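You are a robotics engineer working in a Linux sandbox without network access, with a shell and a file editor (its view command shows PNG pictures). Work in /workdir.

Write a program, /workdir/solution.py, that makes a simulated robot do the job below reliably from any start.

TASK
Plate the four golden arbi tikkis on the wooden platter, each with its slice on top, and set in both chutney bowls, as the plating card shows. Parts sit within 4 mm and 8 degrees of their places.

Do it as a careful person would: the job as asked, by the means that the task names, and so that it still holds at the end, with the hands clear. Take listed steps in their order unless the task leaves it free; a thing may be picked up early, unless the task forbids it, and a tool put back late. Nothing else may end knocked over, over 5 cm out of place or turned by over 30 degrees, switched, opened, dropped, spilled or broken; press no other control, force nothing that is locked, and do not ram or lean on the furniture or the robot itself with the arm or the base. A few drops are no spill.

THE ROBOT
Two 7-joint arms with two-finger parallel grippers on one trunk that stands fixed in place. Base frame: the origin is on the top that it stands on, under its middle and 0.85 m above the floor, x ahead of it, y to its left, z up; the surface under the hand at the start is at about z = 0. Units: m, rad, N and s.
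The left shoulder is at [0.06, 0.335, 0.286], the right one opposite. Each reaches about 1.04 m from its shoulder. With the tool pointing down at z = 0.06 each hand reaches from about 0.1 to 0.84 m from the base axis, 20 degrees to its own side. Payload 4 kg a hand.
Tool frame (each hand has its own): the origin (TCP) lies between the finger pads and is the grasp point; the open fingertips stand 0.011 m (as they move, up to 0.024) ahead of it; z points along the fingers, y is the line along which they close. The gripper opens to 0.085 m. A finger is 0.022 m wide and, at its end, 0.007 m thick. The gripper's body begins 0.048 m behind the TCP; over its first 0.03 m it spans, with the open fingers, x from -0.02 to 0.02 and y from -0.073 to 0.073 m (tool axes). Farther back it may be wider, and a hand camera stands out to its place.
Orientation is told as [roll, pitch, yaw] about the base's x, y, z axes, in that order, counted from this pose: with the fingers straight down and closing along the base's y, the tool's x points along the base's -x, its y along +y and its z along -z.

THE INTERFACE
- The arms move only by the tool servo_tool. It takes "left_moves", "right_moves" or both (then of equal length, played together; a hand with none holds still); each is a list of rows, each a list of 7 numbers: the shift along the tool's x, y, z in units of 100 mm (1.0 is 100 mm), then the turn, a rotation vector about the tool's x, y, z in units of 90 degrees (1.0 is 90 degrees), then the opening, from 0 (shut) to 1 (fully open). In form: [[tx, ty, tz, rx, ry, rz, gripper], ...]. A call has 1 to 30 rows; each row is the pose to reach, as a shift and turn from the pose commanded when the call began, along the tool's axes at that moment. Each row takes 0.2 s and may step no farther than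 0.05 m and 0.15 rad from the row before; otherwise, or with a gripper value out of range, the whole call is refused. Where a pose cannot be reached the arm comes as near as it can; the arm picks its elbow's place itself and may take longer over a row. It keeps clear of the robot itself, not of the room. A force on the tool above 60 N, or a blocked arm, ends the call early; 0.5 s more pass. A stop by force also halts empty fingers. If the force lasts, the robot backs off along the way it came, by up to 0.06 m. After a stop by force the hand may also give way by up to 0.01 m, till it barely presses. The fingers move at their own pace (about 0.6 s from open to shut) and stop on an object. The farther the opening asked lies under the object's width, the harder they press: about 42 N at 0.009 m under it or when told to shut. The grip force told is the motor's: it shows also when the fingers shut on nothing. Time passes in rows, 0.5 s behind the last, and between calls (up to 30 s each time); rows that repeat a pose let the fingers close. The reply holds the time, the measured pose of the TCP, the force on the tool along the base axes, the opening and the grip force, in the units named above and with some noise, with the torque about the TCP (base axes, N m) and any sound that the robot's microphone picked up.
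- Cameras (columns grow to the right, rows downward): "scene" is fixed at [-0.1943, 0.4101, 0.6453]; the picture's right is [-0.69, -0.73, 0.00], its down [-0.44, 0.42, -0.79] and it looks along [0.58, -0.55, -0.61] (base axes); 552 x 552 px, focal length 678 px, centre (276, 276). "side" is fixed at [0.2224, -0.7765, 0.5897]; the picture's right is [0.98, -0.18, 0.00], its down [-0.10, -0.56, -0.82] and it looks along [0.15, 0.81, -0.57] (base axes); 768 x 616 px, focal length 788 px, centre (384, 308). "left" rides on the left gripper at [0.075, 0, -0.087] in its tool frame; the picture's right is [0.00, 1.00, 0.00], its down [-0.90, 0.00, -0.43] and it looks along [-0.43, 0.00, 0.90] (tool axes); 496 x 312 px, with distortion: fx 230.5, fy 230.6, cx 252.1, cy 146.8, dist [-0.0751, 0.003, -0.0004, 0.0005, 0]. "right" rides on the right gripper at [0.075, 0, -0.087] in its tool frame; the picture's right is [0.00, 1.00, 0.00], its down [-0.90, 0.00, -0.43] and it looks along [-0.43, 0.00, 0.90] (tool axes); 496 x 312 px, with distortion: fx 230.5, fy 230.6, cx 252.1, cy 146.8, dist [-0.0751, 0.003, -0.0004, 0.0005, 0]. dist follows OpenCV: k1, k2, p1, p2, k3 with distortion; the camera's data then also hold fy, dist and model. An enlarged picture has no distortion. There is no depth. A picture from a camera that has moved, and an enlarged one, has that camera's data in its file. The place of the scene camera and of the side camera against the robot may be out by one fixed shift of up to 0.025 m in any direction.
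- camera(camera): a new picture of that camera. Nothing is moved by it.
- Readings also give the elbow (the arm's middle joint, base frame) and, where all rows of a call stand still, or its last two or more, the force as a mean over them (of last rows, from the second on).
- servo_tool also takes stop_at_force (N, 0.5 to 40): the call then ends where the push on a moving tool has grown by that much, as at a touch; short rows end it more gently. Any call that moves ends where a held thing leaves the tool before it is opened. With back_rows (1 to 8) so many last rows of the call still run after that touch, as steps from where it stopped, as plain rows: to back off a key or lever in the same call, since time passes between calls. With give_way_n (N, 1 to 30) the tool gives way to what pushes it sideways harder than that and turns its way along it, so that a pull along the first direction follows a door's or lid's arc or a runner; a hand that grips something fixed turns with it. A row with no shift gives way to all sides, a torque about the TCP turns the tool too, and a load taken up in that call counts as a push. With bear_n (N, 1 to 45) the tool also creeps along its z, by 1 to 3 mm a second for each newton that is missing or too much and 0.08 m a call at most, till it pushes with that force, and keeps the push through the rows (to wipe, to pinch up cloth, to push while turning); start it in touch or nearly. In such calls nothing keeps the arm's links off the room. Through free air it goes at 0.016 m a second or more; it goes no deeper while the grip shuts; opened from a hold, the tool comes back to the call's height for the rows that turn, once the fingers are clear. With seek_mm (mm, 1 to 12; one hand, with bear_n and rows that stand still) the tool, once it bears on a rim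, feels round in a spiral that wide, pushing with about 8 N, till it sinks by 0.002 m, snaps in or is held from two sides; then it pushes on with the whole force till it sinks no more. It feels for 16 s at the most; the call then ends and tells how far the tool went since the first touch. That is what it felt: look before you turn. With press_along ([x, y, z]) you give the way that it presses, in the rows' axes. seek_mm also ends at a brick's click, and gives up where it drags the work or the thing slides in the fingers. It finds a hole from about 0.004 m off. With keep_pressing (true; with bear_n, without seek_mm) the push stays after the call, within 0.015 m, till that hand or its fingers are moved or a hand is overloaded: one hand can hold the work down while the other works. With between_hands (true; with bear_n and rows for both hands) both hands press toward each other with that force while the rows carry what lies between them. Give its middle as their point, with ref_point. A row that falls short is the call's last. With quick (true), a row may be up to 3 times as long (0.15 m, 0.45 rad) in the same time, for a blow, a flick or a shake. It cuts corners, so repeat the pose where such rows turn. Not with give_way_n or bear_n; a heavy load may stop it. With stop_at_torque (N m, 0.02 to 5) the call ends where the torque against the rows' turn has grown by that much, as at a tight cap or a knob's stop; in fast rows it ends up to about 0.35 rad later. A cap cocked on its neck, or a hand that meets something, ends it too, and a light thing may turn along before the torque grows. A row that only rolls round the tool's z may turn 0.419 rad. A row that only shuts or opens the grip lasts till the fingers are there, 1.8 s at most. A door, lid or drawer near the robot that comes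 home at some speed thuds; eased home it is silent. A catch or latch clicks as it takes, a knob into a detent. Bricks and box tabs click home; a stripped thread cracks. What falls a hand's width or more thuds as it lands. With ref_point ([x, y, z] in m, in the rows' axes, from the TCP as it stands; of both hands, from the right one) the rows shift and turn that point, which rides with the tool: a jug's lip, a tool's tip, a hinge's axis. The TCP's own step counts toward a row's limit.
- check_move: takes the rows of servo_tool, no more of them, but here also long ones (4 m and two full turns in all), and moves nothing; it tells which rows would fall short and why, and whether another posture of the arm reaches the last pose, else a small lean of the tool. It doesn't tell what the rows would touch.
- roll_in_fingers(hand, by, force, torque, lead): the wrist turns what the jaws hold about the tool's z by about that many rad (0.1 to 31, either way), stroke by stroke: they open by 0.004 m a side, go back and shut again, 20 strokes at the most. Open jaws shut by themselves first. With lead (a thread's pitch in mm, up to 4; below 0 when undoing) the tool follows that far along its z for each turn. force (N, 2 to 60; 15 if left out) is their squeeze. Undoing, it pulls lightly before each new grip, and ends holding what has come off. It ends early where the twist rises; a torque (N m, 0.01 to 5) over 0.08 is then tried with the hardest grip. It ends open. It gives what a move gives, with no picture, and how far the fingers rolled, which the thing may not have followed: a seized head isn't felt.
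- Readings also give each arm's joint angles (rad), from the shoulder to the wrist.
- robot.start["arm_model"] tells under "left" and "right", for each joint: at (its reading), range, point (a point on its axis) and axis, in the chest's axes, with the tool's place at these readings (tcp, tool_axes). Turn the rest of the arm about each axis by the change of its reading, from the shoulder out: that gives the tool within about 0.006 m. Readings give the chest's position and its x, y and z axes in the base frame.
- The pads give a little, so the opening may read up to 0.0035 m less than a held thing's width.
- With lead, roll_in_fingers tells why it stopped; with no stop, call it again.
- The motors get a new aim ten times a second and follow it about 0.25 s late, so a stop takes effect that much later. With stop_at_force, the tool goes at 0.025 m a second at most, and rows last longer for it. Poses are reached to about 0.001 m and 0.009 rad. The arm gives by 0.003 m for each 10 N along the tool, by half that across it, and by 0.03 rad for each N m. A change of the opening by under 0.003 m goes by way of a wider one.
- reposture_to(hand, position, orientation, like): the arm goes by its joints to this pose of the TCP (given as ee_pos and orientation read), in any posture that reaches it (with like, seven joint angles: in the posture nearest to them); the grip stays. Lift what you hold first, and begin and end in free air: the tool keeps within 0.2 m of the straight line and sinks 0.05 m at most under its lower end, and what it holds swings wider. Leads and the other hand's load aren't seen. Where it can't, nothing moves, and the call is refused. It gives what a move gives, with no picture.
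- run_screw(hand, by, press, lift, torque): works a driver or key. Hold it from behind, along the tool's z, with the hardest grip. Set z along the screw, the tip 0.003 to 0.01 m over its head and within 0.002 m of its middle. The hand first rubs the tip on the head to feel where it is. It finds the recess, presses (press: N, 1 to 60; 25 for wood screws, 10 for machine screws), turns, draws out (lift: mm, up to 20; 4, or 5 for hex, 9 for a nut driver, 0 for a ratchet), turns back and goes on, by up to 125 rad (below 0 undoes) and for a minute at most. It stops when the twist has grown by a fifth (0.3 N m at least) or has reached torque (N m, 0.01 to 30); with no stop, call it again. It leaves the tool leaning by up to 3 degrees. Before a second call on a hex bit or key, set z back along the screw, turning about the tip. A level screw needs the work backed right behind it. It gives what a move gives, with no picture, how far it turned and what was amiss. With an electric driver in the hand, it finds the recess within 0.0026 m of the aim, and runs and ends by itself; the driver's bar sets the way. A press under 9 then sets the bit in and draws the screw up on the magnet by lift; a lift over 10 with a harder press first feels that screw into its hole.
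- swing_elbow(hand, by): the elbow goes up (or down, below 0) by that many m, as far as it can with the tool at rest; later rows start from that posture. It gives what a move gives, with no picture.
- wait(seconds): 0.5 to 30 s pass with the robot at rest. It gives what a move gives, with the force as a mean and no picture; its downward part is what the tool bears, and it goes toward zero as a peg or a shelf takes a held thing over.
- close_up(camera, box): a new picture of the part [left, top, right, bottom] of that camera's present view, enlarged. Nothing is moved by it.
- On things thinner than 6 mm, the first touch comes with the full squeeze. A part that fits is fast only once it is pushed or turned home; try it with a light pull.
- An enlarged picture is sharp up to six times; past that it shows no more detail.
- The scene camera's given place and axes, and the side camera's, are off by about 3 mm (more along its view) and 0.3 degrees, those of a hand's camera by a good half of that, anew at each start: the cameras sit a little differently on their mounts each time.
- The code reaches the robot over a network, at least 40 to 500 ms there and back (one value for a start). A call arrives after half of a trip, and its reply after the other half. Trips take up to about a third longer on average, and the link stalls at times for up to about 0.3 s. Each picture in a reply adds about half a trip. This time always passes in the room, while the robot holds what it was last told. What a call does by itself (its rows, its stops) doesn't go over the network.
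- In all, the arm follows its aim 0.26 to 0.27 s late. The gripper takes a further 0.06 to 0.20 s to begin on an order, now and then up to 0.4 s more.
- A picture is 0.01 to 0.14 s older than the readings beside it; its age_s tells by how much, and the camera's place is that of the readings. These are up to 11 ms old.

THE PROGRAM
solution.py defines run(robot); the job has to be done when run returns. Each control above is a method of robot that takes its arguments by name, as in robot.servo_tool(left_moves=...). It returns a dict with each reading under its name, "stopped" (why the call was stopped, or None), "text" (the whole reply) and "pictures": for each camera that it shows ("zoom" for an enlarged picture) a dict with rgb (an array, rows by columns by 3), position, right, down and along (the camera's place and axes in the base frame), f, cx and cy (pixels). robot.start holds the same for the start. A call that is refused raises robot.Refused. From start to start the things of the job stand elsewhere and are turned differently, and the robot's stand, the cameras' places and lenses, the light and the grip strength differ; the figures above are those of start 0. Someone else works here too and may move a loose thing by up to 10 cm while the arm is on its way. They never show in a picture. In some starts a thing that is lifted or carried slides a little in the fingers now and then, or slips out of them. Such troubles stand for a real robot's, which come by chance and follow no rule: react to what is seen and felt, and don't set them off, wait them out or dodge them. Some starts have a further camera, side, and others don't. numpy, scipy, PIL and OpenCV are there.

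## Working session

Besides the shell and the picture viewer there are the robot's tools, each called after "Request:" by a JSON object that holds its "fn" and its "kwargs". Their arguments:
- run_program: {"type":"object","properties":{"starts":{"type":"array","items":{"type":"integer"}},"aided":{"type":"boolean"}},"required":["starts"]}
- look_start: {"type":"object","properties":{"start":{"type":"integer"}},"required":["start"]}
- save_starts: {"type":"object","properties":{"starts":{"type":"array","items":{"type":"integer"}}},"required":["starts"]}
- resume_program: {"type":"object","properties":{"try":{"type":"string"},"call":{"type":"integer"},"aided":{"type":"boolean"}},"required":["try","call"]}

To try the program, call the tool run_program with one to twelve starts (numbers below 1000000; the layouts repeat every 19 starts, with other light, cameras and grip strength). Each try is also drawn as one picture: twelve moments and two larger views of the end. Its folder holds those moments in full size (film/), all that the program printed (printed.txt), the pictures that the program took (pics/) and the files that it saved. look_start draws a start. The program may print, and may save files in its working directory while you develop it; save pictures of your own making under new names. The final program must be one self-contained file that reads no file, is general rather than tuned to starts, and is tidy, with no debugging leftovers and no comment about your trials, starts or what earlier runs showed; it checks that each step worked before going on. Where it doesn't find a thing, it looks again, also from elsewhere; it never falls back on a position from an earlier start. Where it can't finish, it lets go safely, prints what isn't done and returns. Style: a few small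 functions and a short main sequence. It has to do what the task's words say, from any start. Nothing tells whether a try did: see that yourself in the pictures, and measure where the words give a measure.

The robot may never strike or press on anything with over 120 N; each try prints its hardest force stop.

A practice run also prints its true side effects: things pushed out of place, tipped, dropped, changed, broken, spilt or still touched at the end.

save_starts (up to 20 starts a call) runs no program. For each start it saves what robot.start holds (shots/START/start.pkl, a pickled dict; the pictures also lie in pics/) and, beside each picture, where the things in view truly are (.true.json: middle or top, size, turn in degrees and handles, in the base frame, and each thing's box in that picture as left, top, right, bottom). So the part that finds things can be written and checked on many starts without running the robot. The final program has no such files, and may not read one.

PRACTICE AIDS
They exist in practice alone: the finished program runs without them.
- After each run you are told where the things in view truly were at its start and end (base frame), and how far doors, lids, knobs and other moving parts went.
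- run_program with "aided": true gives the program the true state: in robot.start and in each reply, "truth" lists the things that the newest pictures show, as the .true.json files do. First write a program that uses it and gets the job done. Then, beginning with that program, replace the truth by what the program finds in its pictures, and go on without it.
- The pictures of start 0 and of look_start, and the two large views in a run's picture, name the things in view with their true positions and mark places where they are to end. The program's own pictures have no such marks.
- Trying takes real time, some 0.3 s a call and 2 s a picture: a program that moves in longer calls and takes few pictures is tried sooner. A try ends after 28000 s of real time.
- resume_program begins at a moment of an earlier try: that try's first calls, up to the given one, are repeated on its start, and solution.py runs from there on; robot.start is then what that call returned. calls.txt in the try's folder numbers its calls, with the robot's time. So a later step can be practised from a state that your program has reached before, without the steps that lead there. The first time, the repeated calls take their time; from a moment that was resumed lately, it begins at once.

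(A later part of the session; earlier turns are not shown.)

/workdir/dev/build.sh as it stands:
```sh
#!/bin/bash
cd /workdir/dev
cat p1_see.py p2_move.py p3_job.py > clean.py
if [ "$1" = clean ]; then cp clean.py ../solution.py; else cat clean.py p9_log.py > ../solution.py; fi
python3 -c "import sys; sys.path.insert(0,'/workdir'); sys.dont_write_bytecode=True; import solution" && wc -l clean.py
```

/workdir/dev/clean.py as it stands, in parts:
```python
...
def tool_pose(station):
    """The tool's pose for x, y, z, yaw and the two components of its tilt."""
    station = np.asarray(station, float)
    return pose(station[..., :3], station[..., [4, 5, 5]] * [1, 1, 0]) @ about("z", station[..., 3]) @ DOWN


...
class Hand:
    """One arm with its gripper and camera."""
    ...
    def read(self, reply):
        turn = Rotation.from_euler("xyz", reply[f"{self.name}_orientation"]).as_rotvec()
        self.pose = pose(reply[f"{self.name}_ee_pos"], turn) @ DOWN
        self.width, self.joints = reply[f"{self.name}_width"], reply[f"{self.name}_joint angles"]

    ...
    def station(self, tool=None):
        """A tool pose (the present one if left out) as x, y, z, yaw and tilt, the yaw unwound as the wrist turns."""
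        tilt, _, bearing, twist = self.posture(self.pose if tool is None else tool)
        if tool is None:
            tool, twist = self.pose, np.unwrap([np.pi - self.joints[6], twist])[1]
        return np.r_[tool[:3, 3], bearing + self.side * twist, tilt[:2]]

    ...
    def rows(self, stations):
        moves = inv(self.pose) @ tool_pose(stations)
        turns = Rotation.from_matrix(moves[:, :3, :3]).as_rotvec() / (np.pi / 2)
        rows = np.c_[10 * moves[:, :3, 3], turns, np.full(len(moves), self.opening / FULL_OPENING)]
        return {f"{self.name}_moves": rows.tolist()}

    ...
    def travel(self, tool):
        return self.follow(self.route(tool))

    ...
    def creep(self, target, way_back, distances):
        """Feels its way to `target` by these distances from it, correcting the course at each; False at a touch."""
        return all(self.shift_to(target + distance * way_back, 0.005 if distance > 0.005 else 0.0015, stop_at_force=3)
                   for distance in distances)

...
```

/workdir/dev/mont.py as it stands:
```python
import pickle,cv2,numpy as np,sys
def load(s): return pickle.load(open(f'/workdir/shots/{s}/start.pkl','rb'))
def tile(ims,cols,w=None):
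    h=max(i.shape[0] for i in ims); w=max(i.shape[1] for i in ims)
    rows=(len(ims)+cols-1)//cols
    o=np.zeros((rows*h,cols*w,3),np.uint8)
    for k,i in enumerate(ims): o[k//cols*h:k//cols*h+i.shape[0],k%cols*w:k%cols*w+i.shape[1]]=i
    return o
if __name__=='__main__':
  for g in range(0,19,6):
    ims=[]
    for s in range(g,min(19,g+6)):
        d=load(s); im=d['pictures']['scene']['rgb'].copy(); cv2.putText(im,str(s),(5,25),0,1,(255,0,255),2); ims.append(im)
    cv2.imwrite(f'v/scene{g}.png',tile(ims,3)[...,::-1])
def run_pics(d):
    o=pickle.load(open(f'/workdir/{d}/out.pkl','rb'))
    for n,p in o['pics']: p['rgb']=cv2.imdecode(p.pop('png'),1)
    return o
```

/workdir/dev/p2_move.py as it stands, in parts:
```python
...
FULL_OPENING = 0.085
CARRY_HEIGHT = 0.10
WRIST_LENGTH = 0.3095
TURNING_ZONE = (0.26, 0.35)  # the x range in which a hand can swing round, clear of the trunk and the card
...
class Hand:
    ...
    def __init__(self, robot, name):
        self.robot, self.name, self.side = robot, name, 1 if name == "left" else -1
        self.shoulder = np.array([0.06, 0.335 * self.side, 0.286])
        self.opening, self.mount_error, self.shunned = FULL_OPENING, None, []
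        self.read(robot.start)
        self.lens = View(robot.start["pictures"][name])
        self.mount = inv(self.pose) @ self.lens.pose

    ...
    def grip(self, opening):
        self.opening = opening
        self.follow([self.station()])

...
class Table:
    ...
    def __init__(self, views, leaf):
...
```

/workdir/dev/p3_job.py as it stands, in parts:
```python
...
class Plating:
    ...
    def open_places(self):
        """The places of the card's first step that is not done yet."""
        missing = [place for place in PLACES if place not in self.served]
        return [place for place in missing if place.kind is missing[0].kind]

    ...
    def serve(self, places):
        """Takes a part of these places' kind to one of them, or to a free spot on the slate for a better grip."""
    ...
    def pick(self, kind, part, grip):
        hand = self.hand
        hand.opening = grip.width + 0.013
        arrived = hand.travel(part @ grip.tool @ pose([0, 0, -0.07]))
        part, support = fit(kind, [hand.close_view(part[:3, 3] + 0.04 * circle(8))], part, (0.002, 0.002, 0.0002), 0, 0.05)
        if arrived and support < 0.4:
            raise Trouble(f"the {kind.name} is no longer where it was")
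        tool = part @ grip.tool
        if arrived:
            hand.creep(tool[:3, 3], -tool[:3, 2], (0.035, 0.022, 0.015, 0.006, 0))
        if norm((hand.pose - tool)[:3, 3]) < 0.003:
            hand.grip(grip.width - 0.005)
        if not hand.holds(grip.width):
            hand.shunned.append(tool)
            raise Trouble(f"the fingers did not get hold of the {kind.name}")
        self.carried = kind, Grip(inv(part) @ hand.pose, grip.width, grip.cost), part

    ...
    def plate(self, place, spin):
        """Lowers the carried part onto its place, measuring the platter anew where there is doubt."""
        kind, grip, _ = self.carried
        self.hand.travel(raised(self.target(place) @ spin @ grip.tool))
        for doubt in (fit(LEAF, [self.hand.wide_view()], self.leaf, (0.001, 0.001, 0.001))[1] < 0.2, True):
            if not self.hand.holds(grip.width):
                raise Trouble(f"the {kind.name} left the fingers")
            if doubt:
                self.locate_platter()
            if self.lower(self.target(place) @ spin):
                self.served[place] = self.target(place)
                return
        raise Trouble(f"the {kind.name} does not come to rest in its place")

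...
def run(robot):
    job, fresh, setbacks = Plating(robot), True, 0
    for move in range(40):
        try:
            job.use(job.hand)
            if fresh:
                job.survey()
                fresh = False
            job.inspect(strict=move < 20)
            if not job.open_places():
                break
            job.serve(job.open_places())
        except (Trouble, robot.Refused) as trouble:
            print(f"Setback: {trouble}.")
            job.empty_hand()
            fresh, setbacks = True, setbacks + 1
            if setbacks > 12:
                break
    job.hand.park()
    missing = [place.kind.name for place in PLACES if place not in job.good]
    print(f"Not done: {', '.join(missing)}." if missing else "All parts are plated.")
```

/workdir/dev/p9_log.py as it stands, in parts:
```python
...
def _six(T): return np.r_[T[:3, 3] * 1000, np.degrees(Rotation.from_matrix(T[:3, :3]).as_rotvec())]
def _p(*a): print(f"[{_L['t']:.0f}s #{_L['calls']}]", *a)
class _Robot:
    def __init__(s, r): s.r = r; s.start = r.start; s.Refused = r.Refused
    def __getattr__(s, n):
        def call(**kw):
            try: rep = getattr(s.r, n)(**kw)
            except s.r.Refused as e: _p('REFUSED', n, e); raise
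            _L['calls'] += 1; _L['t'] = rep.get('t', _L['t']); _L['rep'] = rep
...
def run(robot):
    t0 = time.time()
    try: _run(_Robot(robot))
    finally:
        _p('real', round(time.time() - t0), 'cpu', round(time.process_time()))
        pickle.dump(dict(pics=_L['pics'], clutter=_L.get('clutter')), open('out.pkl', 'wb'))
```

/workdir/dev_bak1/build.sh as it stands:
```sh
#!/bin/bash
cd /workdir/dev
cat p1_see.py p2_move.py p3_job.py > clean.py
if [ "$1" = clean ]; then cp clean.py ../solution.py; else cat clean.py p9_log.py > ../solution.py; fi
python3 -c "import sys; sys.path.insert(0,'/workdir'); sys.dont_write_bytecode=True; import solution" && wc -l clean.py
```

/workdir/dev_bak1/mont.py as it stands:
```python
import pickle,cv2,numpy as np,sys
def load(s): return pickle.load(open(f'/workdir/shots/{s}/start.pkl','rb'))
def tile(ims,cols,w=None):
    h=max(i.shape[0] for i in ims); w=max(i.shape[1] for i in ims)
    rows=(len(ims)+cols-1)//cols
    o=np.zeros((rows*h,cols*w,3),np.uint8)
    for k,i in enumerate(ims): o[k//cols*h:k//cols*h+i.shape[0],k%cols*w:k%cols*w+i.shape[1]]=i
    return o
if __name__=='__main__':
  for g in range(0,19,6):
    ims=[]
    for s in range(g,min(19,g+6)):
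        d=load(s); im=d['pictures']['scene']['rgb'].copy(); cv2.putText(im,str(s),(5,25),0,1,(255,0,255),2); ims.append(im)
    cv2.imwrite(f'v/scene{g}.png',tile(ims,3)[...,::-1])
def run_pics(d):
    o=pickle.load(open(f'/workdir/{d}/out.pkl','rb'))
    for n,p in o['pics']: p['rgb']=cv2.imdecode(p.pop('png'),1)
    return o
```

View /workdir/runs/013_start0/film.png

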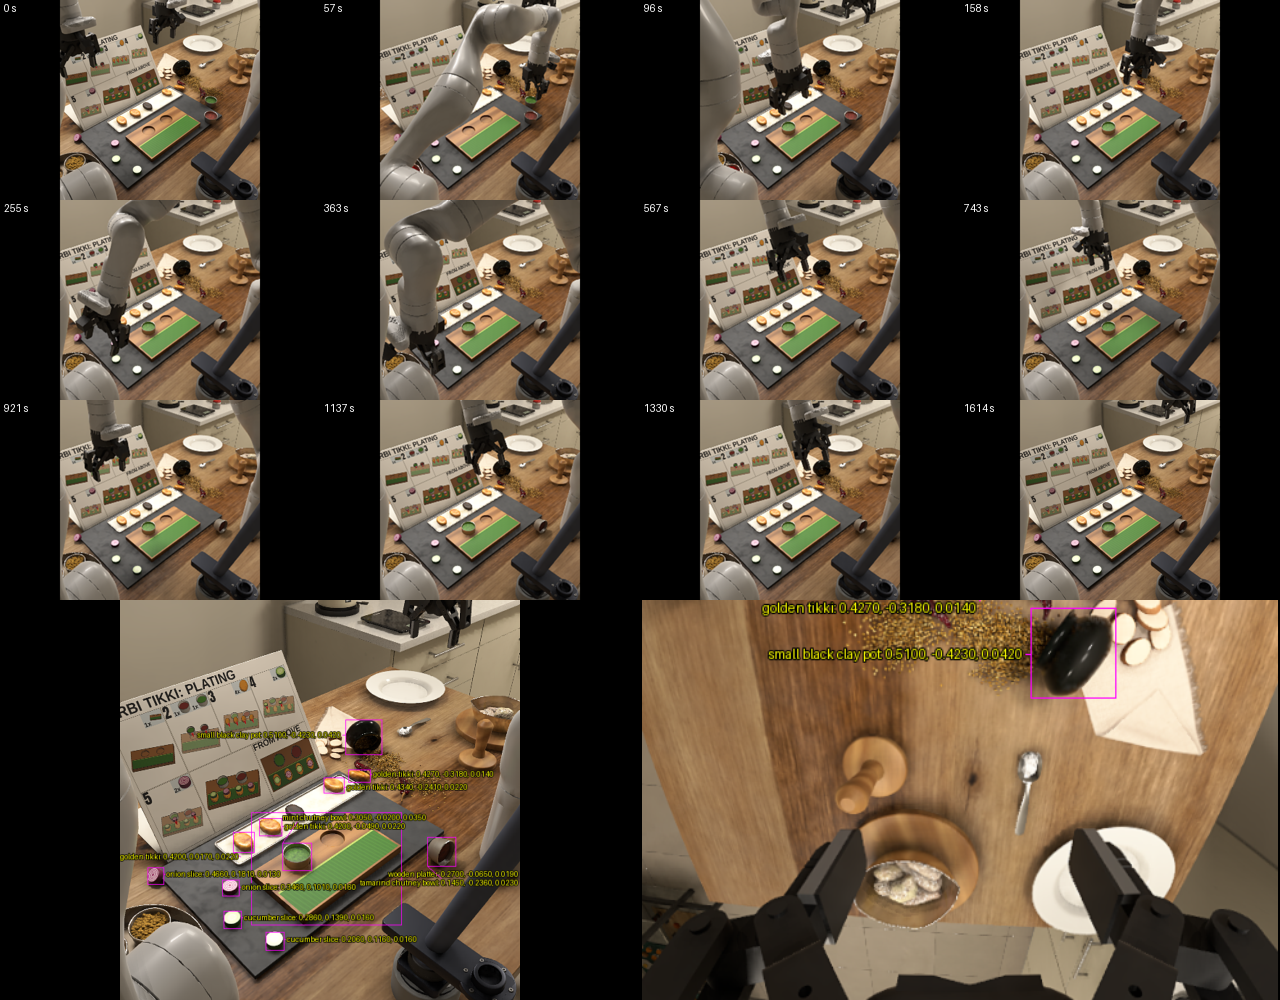

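```bash
cd /workdir/dev; python3 - <<'E'
from mont import *
o=run_pics('runs/013_start0'); ims=[]
for n,p in o['pics']:
    if n=='survey' and (p['call']<12 or 78<p['call']<141) or n=='plate' and p['call']<80:
        im=p['rgb'].copy(); cv2.putText(im,str(p['call']),(5,25),0,0.8,(255,0,255),2); ims.append(im)
        for t in p['truth']:
            if t['name'][:4]=='tama': print(p['call'],t)
cv2.imwrite('/workdir/v/s.png',tile(ims,4)[...,::-1])
E
grep -v -e creep -e 'pick fit' ../runs/013_start15/printed.txt | head -52 | cut -c1-175
```

```text
3 {'name': 'tamarind chutney bowl', 'centre': [0.193, -0.241, 0.025], 'size': [0.052, 0.051, 0.03], 'yaw': 157.0, 'tilt': 0, 'foot_top_z': [0.01, 0.04]}
5 {'name': 'tamarind chutney bowl', 'centre': [0.193, -0.241, 0.025], 'size': [0.052, 0.051, 0.03], 'yaw': 157.0, 'tilt': 0, 'foot_top_z': [0.01, 0.04]}
7 {'name': 'tamarind chutney bowl', 'centre': [0.193, -0.241, 0.025], 'size': [0.052, 0.051, 0.03], 'yaw': 157.0, 'tilt': 0, 'foot_top_z': [0.01, 0.04]}
9 {'name': 'tamarind chutney bowl', 'centre': [0.193, -0.241, 0.025], 'size': [0.052, 0.051, 0.03], 'yaw': 157.0, 'tilt': 0, 'foot_top_z': [0.01, 0.04]}
41 {'name': 'tamarind chutney bowl', 'centre': [0.193, -0.241, 0.025], 'size': [0.052, 0.051, 0.03], 'yaw': 157.0, 'tilt': 0, 'foot_top_z': [0.01, 0.04]}
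78 {'name': 'tamarind chutney bowl', 'centre': [0.145, -0.236, 0.023], 'size': [0.052, 0.051, 0.03], 'yaw': 103.0, 'tilt': 81, 'foot_top_z': [-0.014, 0.06]}
82 {'name': 'tamarind chutney bowl', 'centre': [0.145, -0.236, 0.023], 'size': [0.052, 0.051, 0.03], 'yaw': 103.0, 'tilt': 81, 'foot_top_z': [-0.014, 0.06]}
84 {'name': 'tamarind chutney bowl', 'centre': [0.145, -0.236, 0.023], 'size': [0.052, 0.051, 0.03], 'yaw': 103.0, 'tilt': 81, 'foot_top_z': [-0.014, 0.06]}
86 {'name': 'tamarind chutney bowl', 'centre': [0.145, -0.236, 0.023], 'size': [0.052, 0.051, 0.03], 'yaw': 103.0, 'tilt': 81, 'foot_top_z': [-0.014, 0.06]}
88 {'name': 'tamarind chutney bowl', 'centre': [0.145, -0.236, 0.023], 'size': [0.052, 0.051, 0.03], 'yaw': 103.0, 'tilt': 81, 'foot_top_z': [-0.014, 0.06]}
134 {'name': 'tamarind chutney bowl', 'centre': [0.145, -0.236, 0.023], 'size': [0.052, 0.051, 0.03], 'yaw': 103.0, 'tilt': 81, 'foot_top_z': [-0.014, 0.06]}
136 {'name': 'tamarind chutney bowl', 'centre': [0.145, -0.236, 0.023], 'size': [0.052, 0.051, 0.03], 'yaw': 103.0, 'tilt': 81, 'foot_top_z': [-0.014, 0.06]}
138 {'name': 'tamarind chutney bowl', 'centre': [0.145, -0.236, 0.023], 'size': [0.052, 0.051, 0.03], 'yaw': 103.0, 'tilt': 81, 'foot_top_z': [-0.014, 0.06]}
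140 {'name': 'tamarind chutney bowl', 'centre': [0.145, -0.236, 0.023], 'size': [0.052, 0.051, 0.03], 'yaw': 103.0, 'tilt': 81, 'foot_top_z': [-0.014, 0.06]}
[36s #21] mount [-1.4  1.4  3.2 -0.1 -0.1  0.1]
[36s #21] survey left leaf [237.8   0.1  28.    0.    0.  136.5] slate [332.5  34.5] tray [420.4 -15.5]
[52s #27] inspect 0 good;  
[58s #32] measure mint bowl [ 320. -158.   24.] [ 320.7 -155.4   24.9    0.     0.     0. ] | true mint chut err [ 0.7 -0.4 -0.1] yaw -90.0 tilt 0
[58s #33]   plan left grip [ 0.   0.  20.4  0.  -0.   0. ] cost 0.0 total 0.31 place 0.045 pick [120.   0.   0.] put [106.5   0.    0. ]
[71s #41]   grip 47.0 -> 50.8 11.3
[74s #43]   plate fit [-0.4  0.4 -0.1  0.   0.  -0. ] 0.44
[75s #45]   in hand [-0.2 -1.1  0.   0.  -0.  -0. ] 0.49 | true mint chut err [ 0.6 -0.8 -0. ] yaw -103.0 tilt 0
[85s #52]   grip 60.8 -> 61.2 0.0
[91s #58] inspect 1 good; min[-0.7 -0.1 -0.4  0.   0.   0. ]0.68 
[91s #59]   check: left hand would fall short: row 2 (row 2: the arm would meet the other arm; short by 0.025 m and 0.0 rad; anot
[91s #60]   check: left hand would fall short: row 2, 3 (row 2: the arm would meet the other arm; short by 0.025 m and 0.0 rad; n
[98s #65] measure tamarind bowl [ 234. -232.   24.] [ 232.5 -223.8   19.8   16.2    0.1    0. ] | true tamarind  err [ 0.5  0.2 -0.2] yaw 62.0 tilt 17
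[98s #66]   plan left grip [ 0.   0.  20.4  0.  -0.   0. ] cost 0.0 total 0.3 place -0.045 pick [60.  16.2  0.1] put [76.5  0.  -0. ]
[112s #74]   grip 47.0 -> 51.0 11.5
[116s #76]   plate fit [-0.4  0.2  0.1  0.   0.   0. ] 0.24
[117s #78]   in hand [-0.3  0.1  0.   0.   0.  -0. ] 0.53 | true tamarind  err [ 0.5 -0.4 -0.4] yaw 80.0 tilt 1
[135s #91] inspect 2 good; tam[-1.2 -0.8 -0.6  0.   0.   0. ]0.69 
[141s #96] measure tikki [420.  50.  24.] [ 420.4   50.6   22.    -0.    -0.  -172. ] | true golden ti err [ 0.4 -0.4  0. ] yaw 7.0 tilt 0
[141s #97]   plan left grip [ 0.   0.  17.5  0.  -0.   0. ] cost 0.0 total 0.7 place 0.0295 pick [188.  -0.   0.] put [136.5   0.    0. ]
[156s #105]   grip 30.0 -> 34.2 14.0
[160s #107]   plate fit [-0.3 -0.  -0.1  0.   0.   0. ] 0.51
[161s #109]   in hand [-0.4  1.7  0.   0.  -0.   2.1] 0.75 | true golden ti err [ 0.1 -1.1 -0.6] yaw -44.0 tilt 1
[177s #122] inspect 3 good; tam[-1.3 -0.8 -0.4  0.   0.  -0. ]0.70 
[183s #127] measure tikki [414. 120.  24.] [420.4 116.5  21.7   0.    0.   -5.4] | true golden ti err [ 0.4 -0.5 -0.3] yaw -6.0 tilt 0
[183s #128]   plan left grip [ 0.   0.  17.5  0.  -0.   0. ] cost 0.0 total 0.74 place -0.0295 pick [174.6   0.    0. ] put [136.5   0.    0. ]
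[198s #136]   grip 30.0 -> 34.4 13.8
[202s #138]   plate fit [-0.1 -0.   0.   0.   0.  -0. ] 0.53
[203s #140]   in hand [-1.1 -0.4 -0.   0.  -0.   2.3] 0.69 | true golden ti err [ 0.5 -0.9 -1. ] yaw -43.0 tilt 0
[213s #147]   grip 44.4 -> 44.7 0.2
[219s #153] inspect 4 good; tam[-1.3 -0.7 -0.3  0.   0.   0. ]0.70 
[246s #166] mount [ 0.7  0.9 -2.1  0.  -0.1  0.1]
[257s #176] measure tikki [ 406. -224.   24.] [ 405.5 -238.9    8.3    0.     0.    79.2] | true golden ti err [0.5 0.1 0.3] yaw 80.0 tilt 0
[257s #177]   plan right grip [ 0.   0.  17.5  0.  -0.   0. ] cost 0.0 total 0.89 place 0.0885 pick [-100.8   -0.     0. ] put [-43.6  -0.   -0. ]
[272s #185]   grip 30.0 -> 34.4 14.6
[277s #187]   plate fit [ 0.1  0.1  0.3  0.   0.  -0. ] 0.32
[278s #189]   in hand [-0.4 -0.5  0.  -0.  -0.   0.4] 0.76 | true golden ti err [-0.1  0.3 -0.2] yaw 137.0 tilt 0
[299s #199] reposture right [ 0.4  0.1 -0.1  1.7  0.   1.3  1.6]
[304s #204] inspect 5 good; tam[-1.3 -0.7  0.   0.   0.  -0. ]0.64 
[312s #209] measure tikki [408. -76.  24.] [410.1 -81.1  20.9   0.    0.  116.2] | true golden ti err [ 0.1 -0.1 -1.1] yaw -64.0 tilt 0
[312s #210]   plan right grip [ 3.6  0.  22.6  0.  14.9  0. ] cost 0.83 total 1.55 place -0.0885 pick [-63.8  13.4   6.6] put [-43.6  10.3  10.8]
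[325s #218]   grip 30.0 -> 34.5 13.6
[328s #220]   plate fit [ 0.2  0.4 -0.5  0.   0.  -0. ] 0.31
[329s #222]   in hand [ 0.5 -0.5  0.   0.  -0.  -0.3] 0.73 | true golden ti err [ 0.1 -0.8 -1. ] yaw -44.0 tilt 1
[345s #235] inspect 6 good; tik[ 1.3 -1.3  0.1  0.   0.   1.5]0.77 
[356s #240] measure cucumber slice [234. 230.  24.] [233.8 232.3  16.    0.    0.    0. ] | true cucumber  err [-0.2  0.3  0. ] yaw -54.0 tilt 0
[356s #241]   plan right grip [ 0.   0.  21.2  0.  -0.   0. ] cost 0.33 total 0.85 place -0.0295 pick [-60.  -0.  -0.] put [-73.6  -0.   -0. ]
[369s #249]   grip 23.0 -> 26.6 9.7
[372s #251]   plate fit [ 0.2  0.3  0.1  0.   0.  -0. ] 0.34
[373s #253]   in hand [ 0.4 -0.3  0.  -0.   0.   0. ] 0.7 | true cucumber  err [ 0.  -0.1  0.3] yaw -67.0 tilt 1
[382s #260]   grip 36.6 -> 36.8 0.1
[388s #266] inspect 7 good; tik[ 1.3 -1.2  0.1  0.   0.   1.4]0.77 
```

View /workdir/v/s.png

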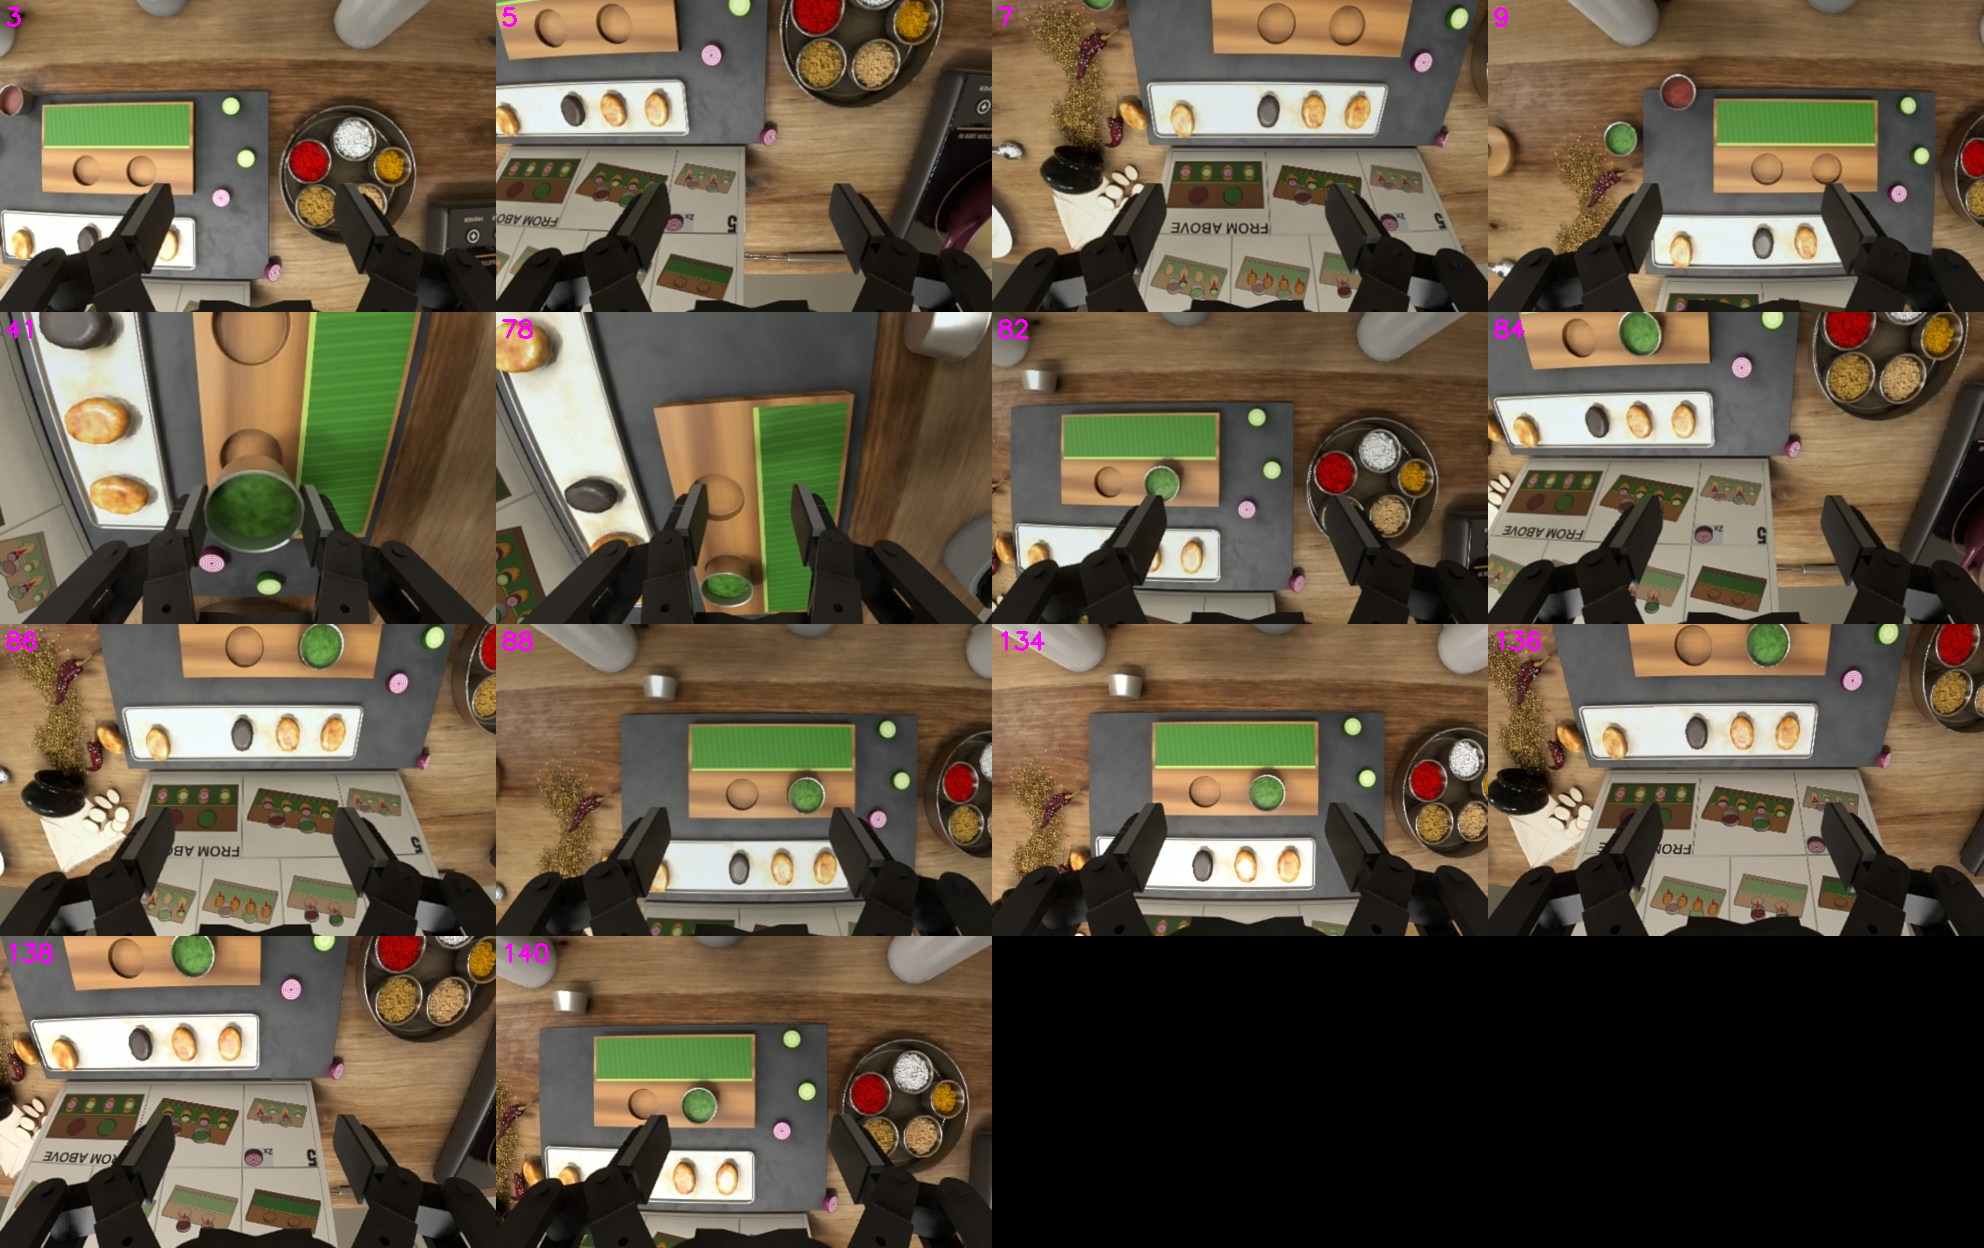

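```bash
cd /workdir; sed -n 72,79p runs/013_start0/calls.txt; cat dev/clean.py > solution.py; cat >> solution.py <<'E'

def run(robot):
    np.set_printoptions(precision=1, suppress=True)
    r = robot.camera(camera="left")
    class R:
        start = r
        def __getattr__(s, n): return getattr(robot, n)
    hand = Hand(R(), "left")
    hand.opening = 0.040
    rep = robot.servo_tool(**hand.rows([hand.station()])); hand.read(rep)
    print("grip", hand.width, rep["left_gripper_force"])
    ok = hand.travel(tool_pose([0.3055, -0.1113, 0.1, 1.57, 0, 0]))
    print(ok, hand.station() * 1000, hand.width)
    ok = hand.creep(np.array([0.3055, -0.1113, 0.056]), np.array([0, 0, 1]), (0.02, 0.012, 0.007))
    print(ok, hand.station() * 1000, hand.width)
    rep = robot.camera(camera="left")
    print([t for t in rep["truth"] if "tama" in t["name"]], rep["left_wrist_force"])
E
```

```text
72 114.8 s servo_tool
73 116.0 s servo_tool
74 117.2 s servo_tool
75 119.0 s servo_tool
76 120.0 s servo_tool
77 121.9 s servo_tool
78 122.0 s camera
79 123.3 s servo_tool
```

Request:
{"fn": "resume_program", "kwargs": {"try": "013_start0", "call": 75, "aided": true}}

```text
start 0: the program crashed; ended at 119 s after 1 calls; force stops 0; side effects: none; picture: runs/014_start0/film.png
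truly, at the start (base frame, m): wooden platter middle [0.27, -0.065, 0.019], turned -90.0 degrees; golden tikki middle [0.42, 0.017, 0.022], turned -6.0 degrees; golden tikki middle [0.42, -0.049, 0.022], turned 7.0 degrees; golden tikki middle [0.434, -0.241, 0.022], turned 2.0 degrees; golden tikki middle [0.427, -0.318, 0.014], turned 44.0 degrees; cucumber slice middle [0.206, 0.116, 0.016], turned -117.0 degrees; onion slice middle [0.466, 0.181, 0.013], turned 167.0 degrees; cucumber slice middle [0.286, 0.139, 0.016], turned -170.0 degrees; onion slice middle [0.346, 0.101, 0.016], turned -112.0 degrees; mint chutney bowl middle [0.26, -0.332, 0.015], turned 179.0 degrees; tamarind chutney bowl middle [0.193, -0.241, 0.025], turned 157.0 degrees; curled dried red chilli middle [0.443, -0.364, 0.007], turned -90.0 degrees; small black clay pot middle [0.51, -0.423, 0.042], turned -122.0 degrees; smallest raw taro slice middle [0.536, -0.348, 0.004], turned -90.0 degrees; raw taro slice middle [0.576, -0.342, 0.007], turned -91.0 degrees; plating card middle [0.583, -0.065, 0.133], turned -90.0 degrees
truly, at the end (base frame, m): wooden platter middle [0.27, -0.065, 0.019], turned -90.0 degrees; golden tikki middle [0.42, 0.017, 0.022], turned -6.0 degrees; golden tikki middle [0.42, -0.049, 0.022], turned 7.0 degrees; golden tikki middle [0.434, -0.241, 0.022], turned 2.0 degrees; golden tikki middle [0.427, -0.318, 0.014], turned 44.0 degrees; cucumber slice middle [0.206, 0.116, 0.016], turned -117.0 degrees; onion slice middle [0.466, 0.181, 0.013], turned 167.0 degrees; cucumber slice middle [0.286, 0.139, 0.016], turned -170.0 degrees; onion slice middle [0.346, 0.101, 0.016], turned -112.0 degrees; mint chutney bowl middle [0.305, -0.02, 0.035], turned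 -166.0 degrees; tamarind chutney bowl middle [0.193, -0.241, 0.025], turned 157.0 degrees; long dried red chilli middle [0.339, -0.365, 0.005], turned -90.0 degrees; slate board middle [0.33, -0.065, 0.005], turned -90.0 degrees; burnt tikki middle [0.42, -0.115, 0.022], turned -2.0 degrees; draining tray middle [0.42, -0.115, 0.014], turned -90.0 degrees; curled dried red chilli middle [0.443, -0.364, 0.007], turned -90.0 degrees
Traceback (most recent call last):
  File "solution.py", line 821, in run
    hand = Hand(R(), "left")
  File "solution.py", line 346, in __init__
    self.read(robot.start)
    ~~~~~~~~~^^^^^^^^^^^^^
  File "solution.py", line 351, in read
    turn = Rotation.from_euler("xyz", reply[f"{self.name}_orientation"]).as_rotvec()
                                      ~~~~~^^^^^^^^^^^^^^^^^^^^^^^^^^^^
KeyError: 'left_orientation'
```

```bash
cd /workdir; sed -i 's/        start = r$/        start = {**robot.start, "pictures": r["pictures"]}/' solution.py; tail -18 solution.py | head -6
```

```text
    print(f"Not done: {', '.join(missing)}." if missing else "All parts are plated.")

def run(robot):
    np.set_printoptions(precision=1, suppress=True)
    r = robot.camera(camera="left")
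    class R:
```

Request:
{"fn": "resume_program", "kwargs": {"try": "013_start0", "call": 75, "aided": true}}

```text
start 0: the program crashed; ended at 126 s after 7 calls; force stops 0; side effects: tamarind bowl is still touched; picture: runs/015_start0/film.png
truly, at the start (base frame, m): wooden platter middle [0.27, -0.065, 0.019], turned -90.0 degrees; golden tikki middle [0.42, 0.017, 0.022], turned -6.0 degrees; golden tikki middle [0.42, -0.049, 0.022], turned 7.0 degrees; golden tikki middle [0.434, -0.241, 0.022], turned 2.0 degrees; golden tikki middle [0.427, -0.318, 0.014], turned 44.0 degrees; cucumber slice middle [0.206, 0.116, 0.016], turned -117.0 degrees; onion slice middle [0.466, 0.181, 0.013], turned 167.0 degrees; cucumber slice middle [0.286, 0.139, 0.016], turned -170.0 degrees; onion slice middle [0.346, 0.101, 0.016], turned -112.0 degrees; mint chutney bowl middle [0.26, -0.332, 0.015], turned 179.0 degrees; tamarind chutney bowl middle [0.193, -0.241, 0.025], turned 157.0 degrees; curled dried red chilli middle [0.443, -0.364, 0.007], turned -90.0 degrees; small black clay pot middle [0.51, -0.423, 0.042], turned -122.0 degrees; smallest raw taro slice middle [0.536, -0.348, 0.004], turned -90.0 degrees; raw taro slice middle [0.576, -0.342, 0.007], turned -91.0 degrees; plating card middle [0.583, -0.065, 0.133], turned -90.0 degrees
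truly, at the end (base frame, m): wooden platter middle [0.27, -0.065, 0.019], turned -90.0 degrees; golden tikki middle [0.42, 0.017, 0.022], turned -6.0 degrees; golden tikki middle [0.42, -0.049, 0.022], turned 7.0 degrees; golden tikki middle [0.434, -0.241, 0.022], turned 2.0 degrees; golden tikki middle [0.427, -0.318, 0.014], turned 44.0 degrees; cucumber slice middle [0.206, 0.116, 0.016], turned -117.0 degrees; onion slice middle [0.466, 0.181, 0.013], turned 167.0 degrees; cucumber slice middle [0.286, 0.139, 0.016], turned -170.0 degrees; onion slice middle [0.346, 0.101, 0.016], turned -112.0 degrees; mint chutney bowl middle [0.305, -0.02, 0.035], turned -166.0 degrees; tamarind chutney bowl middle [0.305, -0.111, 0.043], turned 172.0 degrees; slate board middle [0.33, -0.065, 0.005], turned -90.0 degrees; burnt tikki middle [0.42, -0.115, 0.022], turned -2.0 degrees; draining tray middle [0.42, -0.115, 0.014], turned -90.0 degrees; long dried red chilli middle [0.339, -0.365, 0.005], turned -90.0 degrees; plating card middle [0.583, -0.065, 0.133], turned -90.0 degrees
grip 0.0511 38.7
True [ 303.6 -111.2  100.6 1568.     0.    -0. ] 0.0511
True [ 305.1 -111.5   63.4 1566.     2.    -0. ] 0.0511
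Traceback (most recent call last):
  File "solution.py", line 830, in run
    print([t for t in rep["truth"] if "tama" in t["name"]], rep["left_wrist_force"])
                                                            ~~~^^^^^^^^^^^^^^^^^^^^
KeyError: 'left_wrist_force'
```

```bash
cd /workdir; sed -i 's/    hand.opening = 0.040/    hand.opening = 0.047/; s/, rep\["left_wrist_force"\])$/)/' solution.py; tail -12 solution.py
```

```text
        start = {**robot.start, "pictures": r["pictures"]}
        def __getattr__(s, n): return getattr(robot, n)
    hand = Hand(R(), "left")
    hand.opening = 0.047
    rep = robot.servo_tool(**hand.rows([hand.station()])); hand.read(rep)
    print("grip", hand.width, rep["left_gripper_force"])
    ok = hand.travel(tool_pose([0.3055, -0.1113, 0.1, 1.57, 0, 0]))
    print(ok, hand.station() * 1000, hand.width)
    ok = hand.creep(np.array([0.3055, -0.1113, 0.056]), np.array([0, 0, 1]), (0.02, 0.012, 0.007))
    print(ok, hand.station() * 1000, hand.width)
    rep = robot.camera(camera="left")
    print([t for t in rep["truth"] if "tama" in t["name"]])
```

Request:
{"fn": "resume_program", "kwargs": {"try": "013_start0", "call": 75, "aided": true}}

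```text
start 0: the program ran to its end; ended at 128 s after 7 calls; force stops 0; side effects: none; picture: runs/016_start0/film.png
truly, at the start (base frame, m): wooden platter middle [0.27, -0.065, 0.019], turned -90.0 degrees; golden tikki middle [0.42, 0.017, 0.022], turned -6.0 degrees; golden tikki middle [0.42, -0.049, 0.022], turned 7.0 degrees; golden tikki middle [0.434, -0.241, 0.022], turned 2.0 degrees; golden tikki middle [0.427, -0.318, 0.014], turned 44.0 degrees; cucumber slice middle [0.206, 0.116, 0.016], turned -117.0 degrees; onion slice middle [0.466, 0.181, 0.013], turned 167.0 degrees; cucumber slice middle [0.286, 0.139, 0.016], turned -170.0 degrees; onion slice middle [0.346, 0.101, 0.016], turned -112.0 degrees; mint chutney bowl middle [0.26, -0.332, 0.015], turned 179.0 degrees; tamarind chutney bowl middle [0.193, -0.241, 0.025], turned 157.0 degrees; curled dried red chilli middle [0.443, -0.364, 0.007], turned -90.0 degrees; small black clay pot middle [0.51, -0.423, 0.042], turned -122.0 degrees; smallest raw taro slice middle [0.536, -0.348, 0.004], turned -90.0 degrees; raw taro slice middle [0.576, -0.342, 0.007], turned -91.0 degrees; plating card middle [0.583, -0.065, 0.133], turned -90.0 degrees
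truly, at the end (base frame, m): wooden platter middle [0.27, -0.065, 0.019], turned -90.0 degrees; golden tikki middle [0.42, 0.017, 0.022], turned -6.0 degrees; golden tikki middle [0.42, -0.049, 0.022], turned 7.0 degrees; golden tikki middle [0.434, -0.241, 0.022], turned 2.0 degrees; golden tikki middle [0.427, -0.318, 0.014], turned 44.0 degrees; cucumber slice middle [0.206, 0.116, 0.016], turned -117.0 degrees; onion slice middle [0.466, 0.181, 0.013], turned 167.0 degrees; cucumber slice middle [0.286, 0.139, 0.016], turned -170.0 degrees; onion slice middle [0.346, 0.101, 0.016], turned -112.0 degrees; mint chutney bowl middle [0.305, -0.02, 0.035], turned -166.0 degrees; tamarind chutney bowl middle [0.171, -0.237, 0.022], turned 164.0 degrees; slate board middle [0.33, -0.065, 0.005], turned -90.0 degrees; burnt tikki middle [0.42, -0.115, 0.022], turned -2.0 degrees; draining tray middle [0.42, -0.115, 0.014], turned -90.0 degrees; long dried red chilli middle [0.339, -0.365, 0.005], turned -90.0 degrees; plating card middle [0.583, -0.065, 0.133], turned -90.0 degrees
grip 0.0511 11.6
False [ 271.2 -147.9  101.  1494.     8.7   -4.7] 0.0473
True [ 305.3 -112.    62.5 1491.     7.7   -4.6] 0.0473
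[{'name': 'tamarind chutney bowl', 'centre': [0.171, -0.237, 0.022], 'size': [0.052, 0.051, 0.03], 'yaw': 164.0, 'tilt': 27, 'foot_top_z': [-0.005, 0.05]}]
```

```bash
cd /workdir/dev; python3 - <<'E'
def sub(f,a,b):
    s=open(f).read(); assert s.count(a)==1,(f,a,s.count(a)); open(f,'w').write(s.replace(a,b))
sub('p3_job.py',"            hand.grip(grip.width - 0.005)\n","            hand.grip(grip.width - (BOWL_SQUEEZE if kind.outline == \"rim\" else FOOD_SQUEEZE))\n")
sub('p2_move.py',"CARRY_HEIGHT = 0.10\n","BOWL_SQUEEZE, FOOD_SQUEEZE = 0.011, 0.006  # how far under a part's width the fingers are told to shut\nCARRY_HEIGHT = 0.10\n")
sub('p3_job.py',"(0.001, 0.001, 0.001))[1] < 0.2, True)","(0.001, 0.001, 0.001))[1] < 0.15, True)")
sub('p3_job.py',"""            job.serve(job.open_places())
        except""","""            job.serve(job.open_places())
            setbacks = 0
        except""")
sub('p3_job.py',"            if setbacks > 12:\n","            if setbacks > 4:\n")
s=open('p9_log.py').read()
s=s.replace("    def __init__(s, r): s.r = r; s.start = r.start; s.Refused = r.Refused\n","""    def __init__(s, r):
        s.r = r; s.start = dict(r.start); s.Refused = r.Refused
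        if 'left' not in (s.start.get('pictures') or {}) or 'right' not in s.start['pictures'] or 'left_ee_pos' not in s.start:
            s.start = dict(r.wait(seconds=0.5)); s.start['pictures'] = {h: r.camera(camera=h)['pictures'][h] for h in ('left', 'right')}
""")
s=s.replace("        _p('real',","        print(*_E, sep='\\n')\n        _p('real',").replace("def _p(*a): print(f\"[{_L['t']:.0f}s #{_L['calls']}]\", *a)\n","""_E = []; _F = open('log.txt', 'w')
def _p(*a):
    line = ' '.join([f"[{_L['t']:.0f}s #{_L['calls']}]", *map(str, a)]); _F.write(line + '\\n'); _F.flush()
    if any(w in line for w in ('STOPPED', 'SHORT', 'REFUSED', 'STRAY', '10 good', 'real', 'None', 'Setback')): _print(line[:330 if 'good' in line else 130])
_print = print
def print(*a, **k): _p(*a) if a else None
""").replace("        print(*_E, sep='\\n')\n","")
s=s.replace("('STOPPED', 'SHORT',","('plated.', 'Not done', 'STOPPED', 'SHORT',")
open('p9_log.py','w').write(s)
E
./build.sh
```

```text
815 clean.py
```

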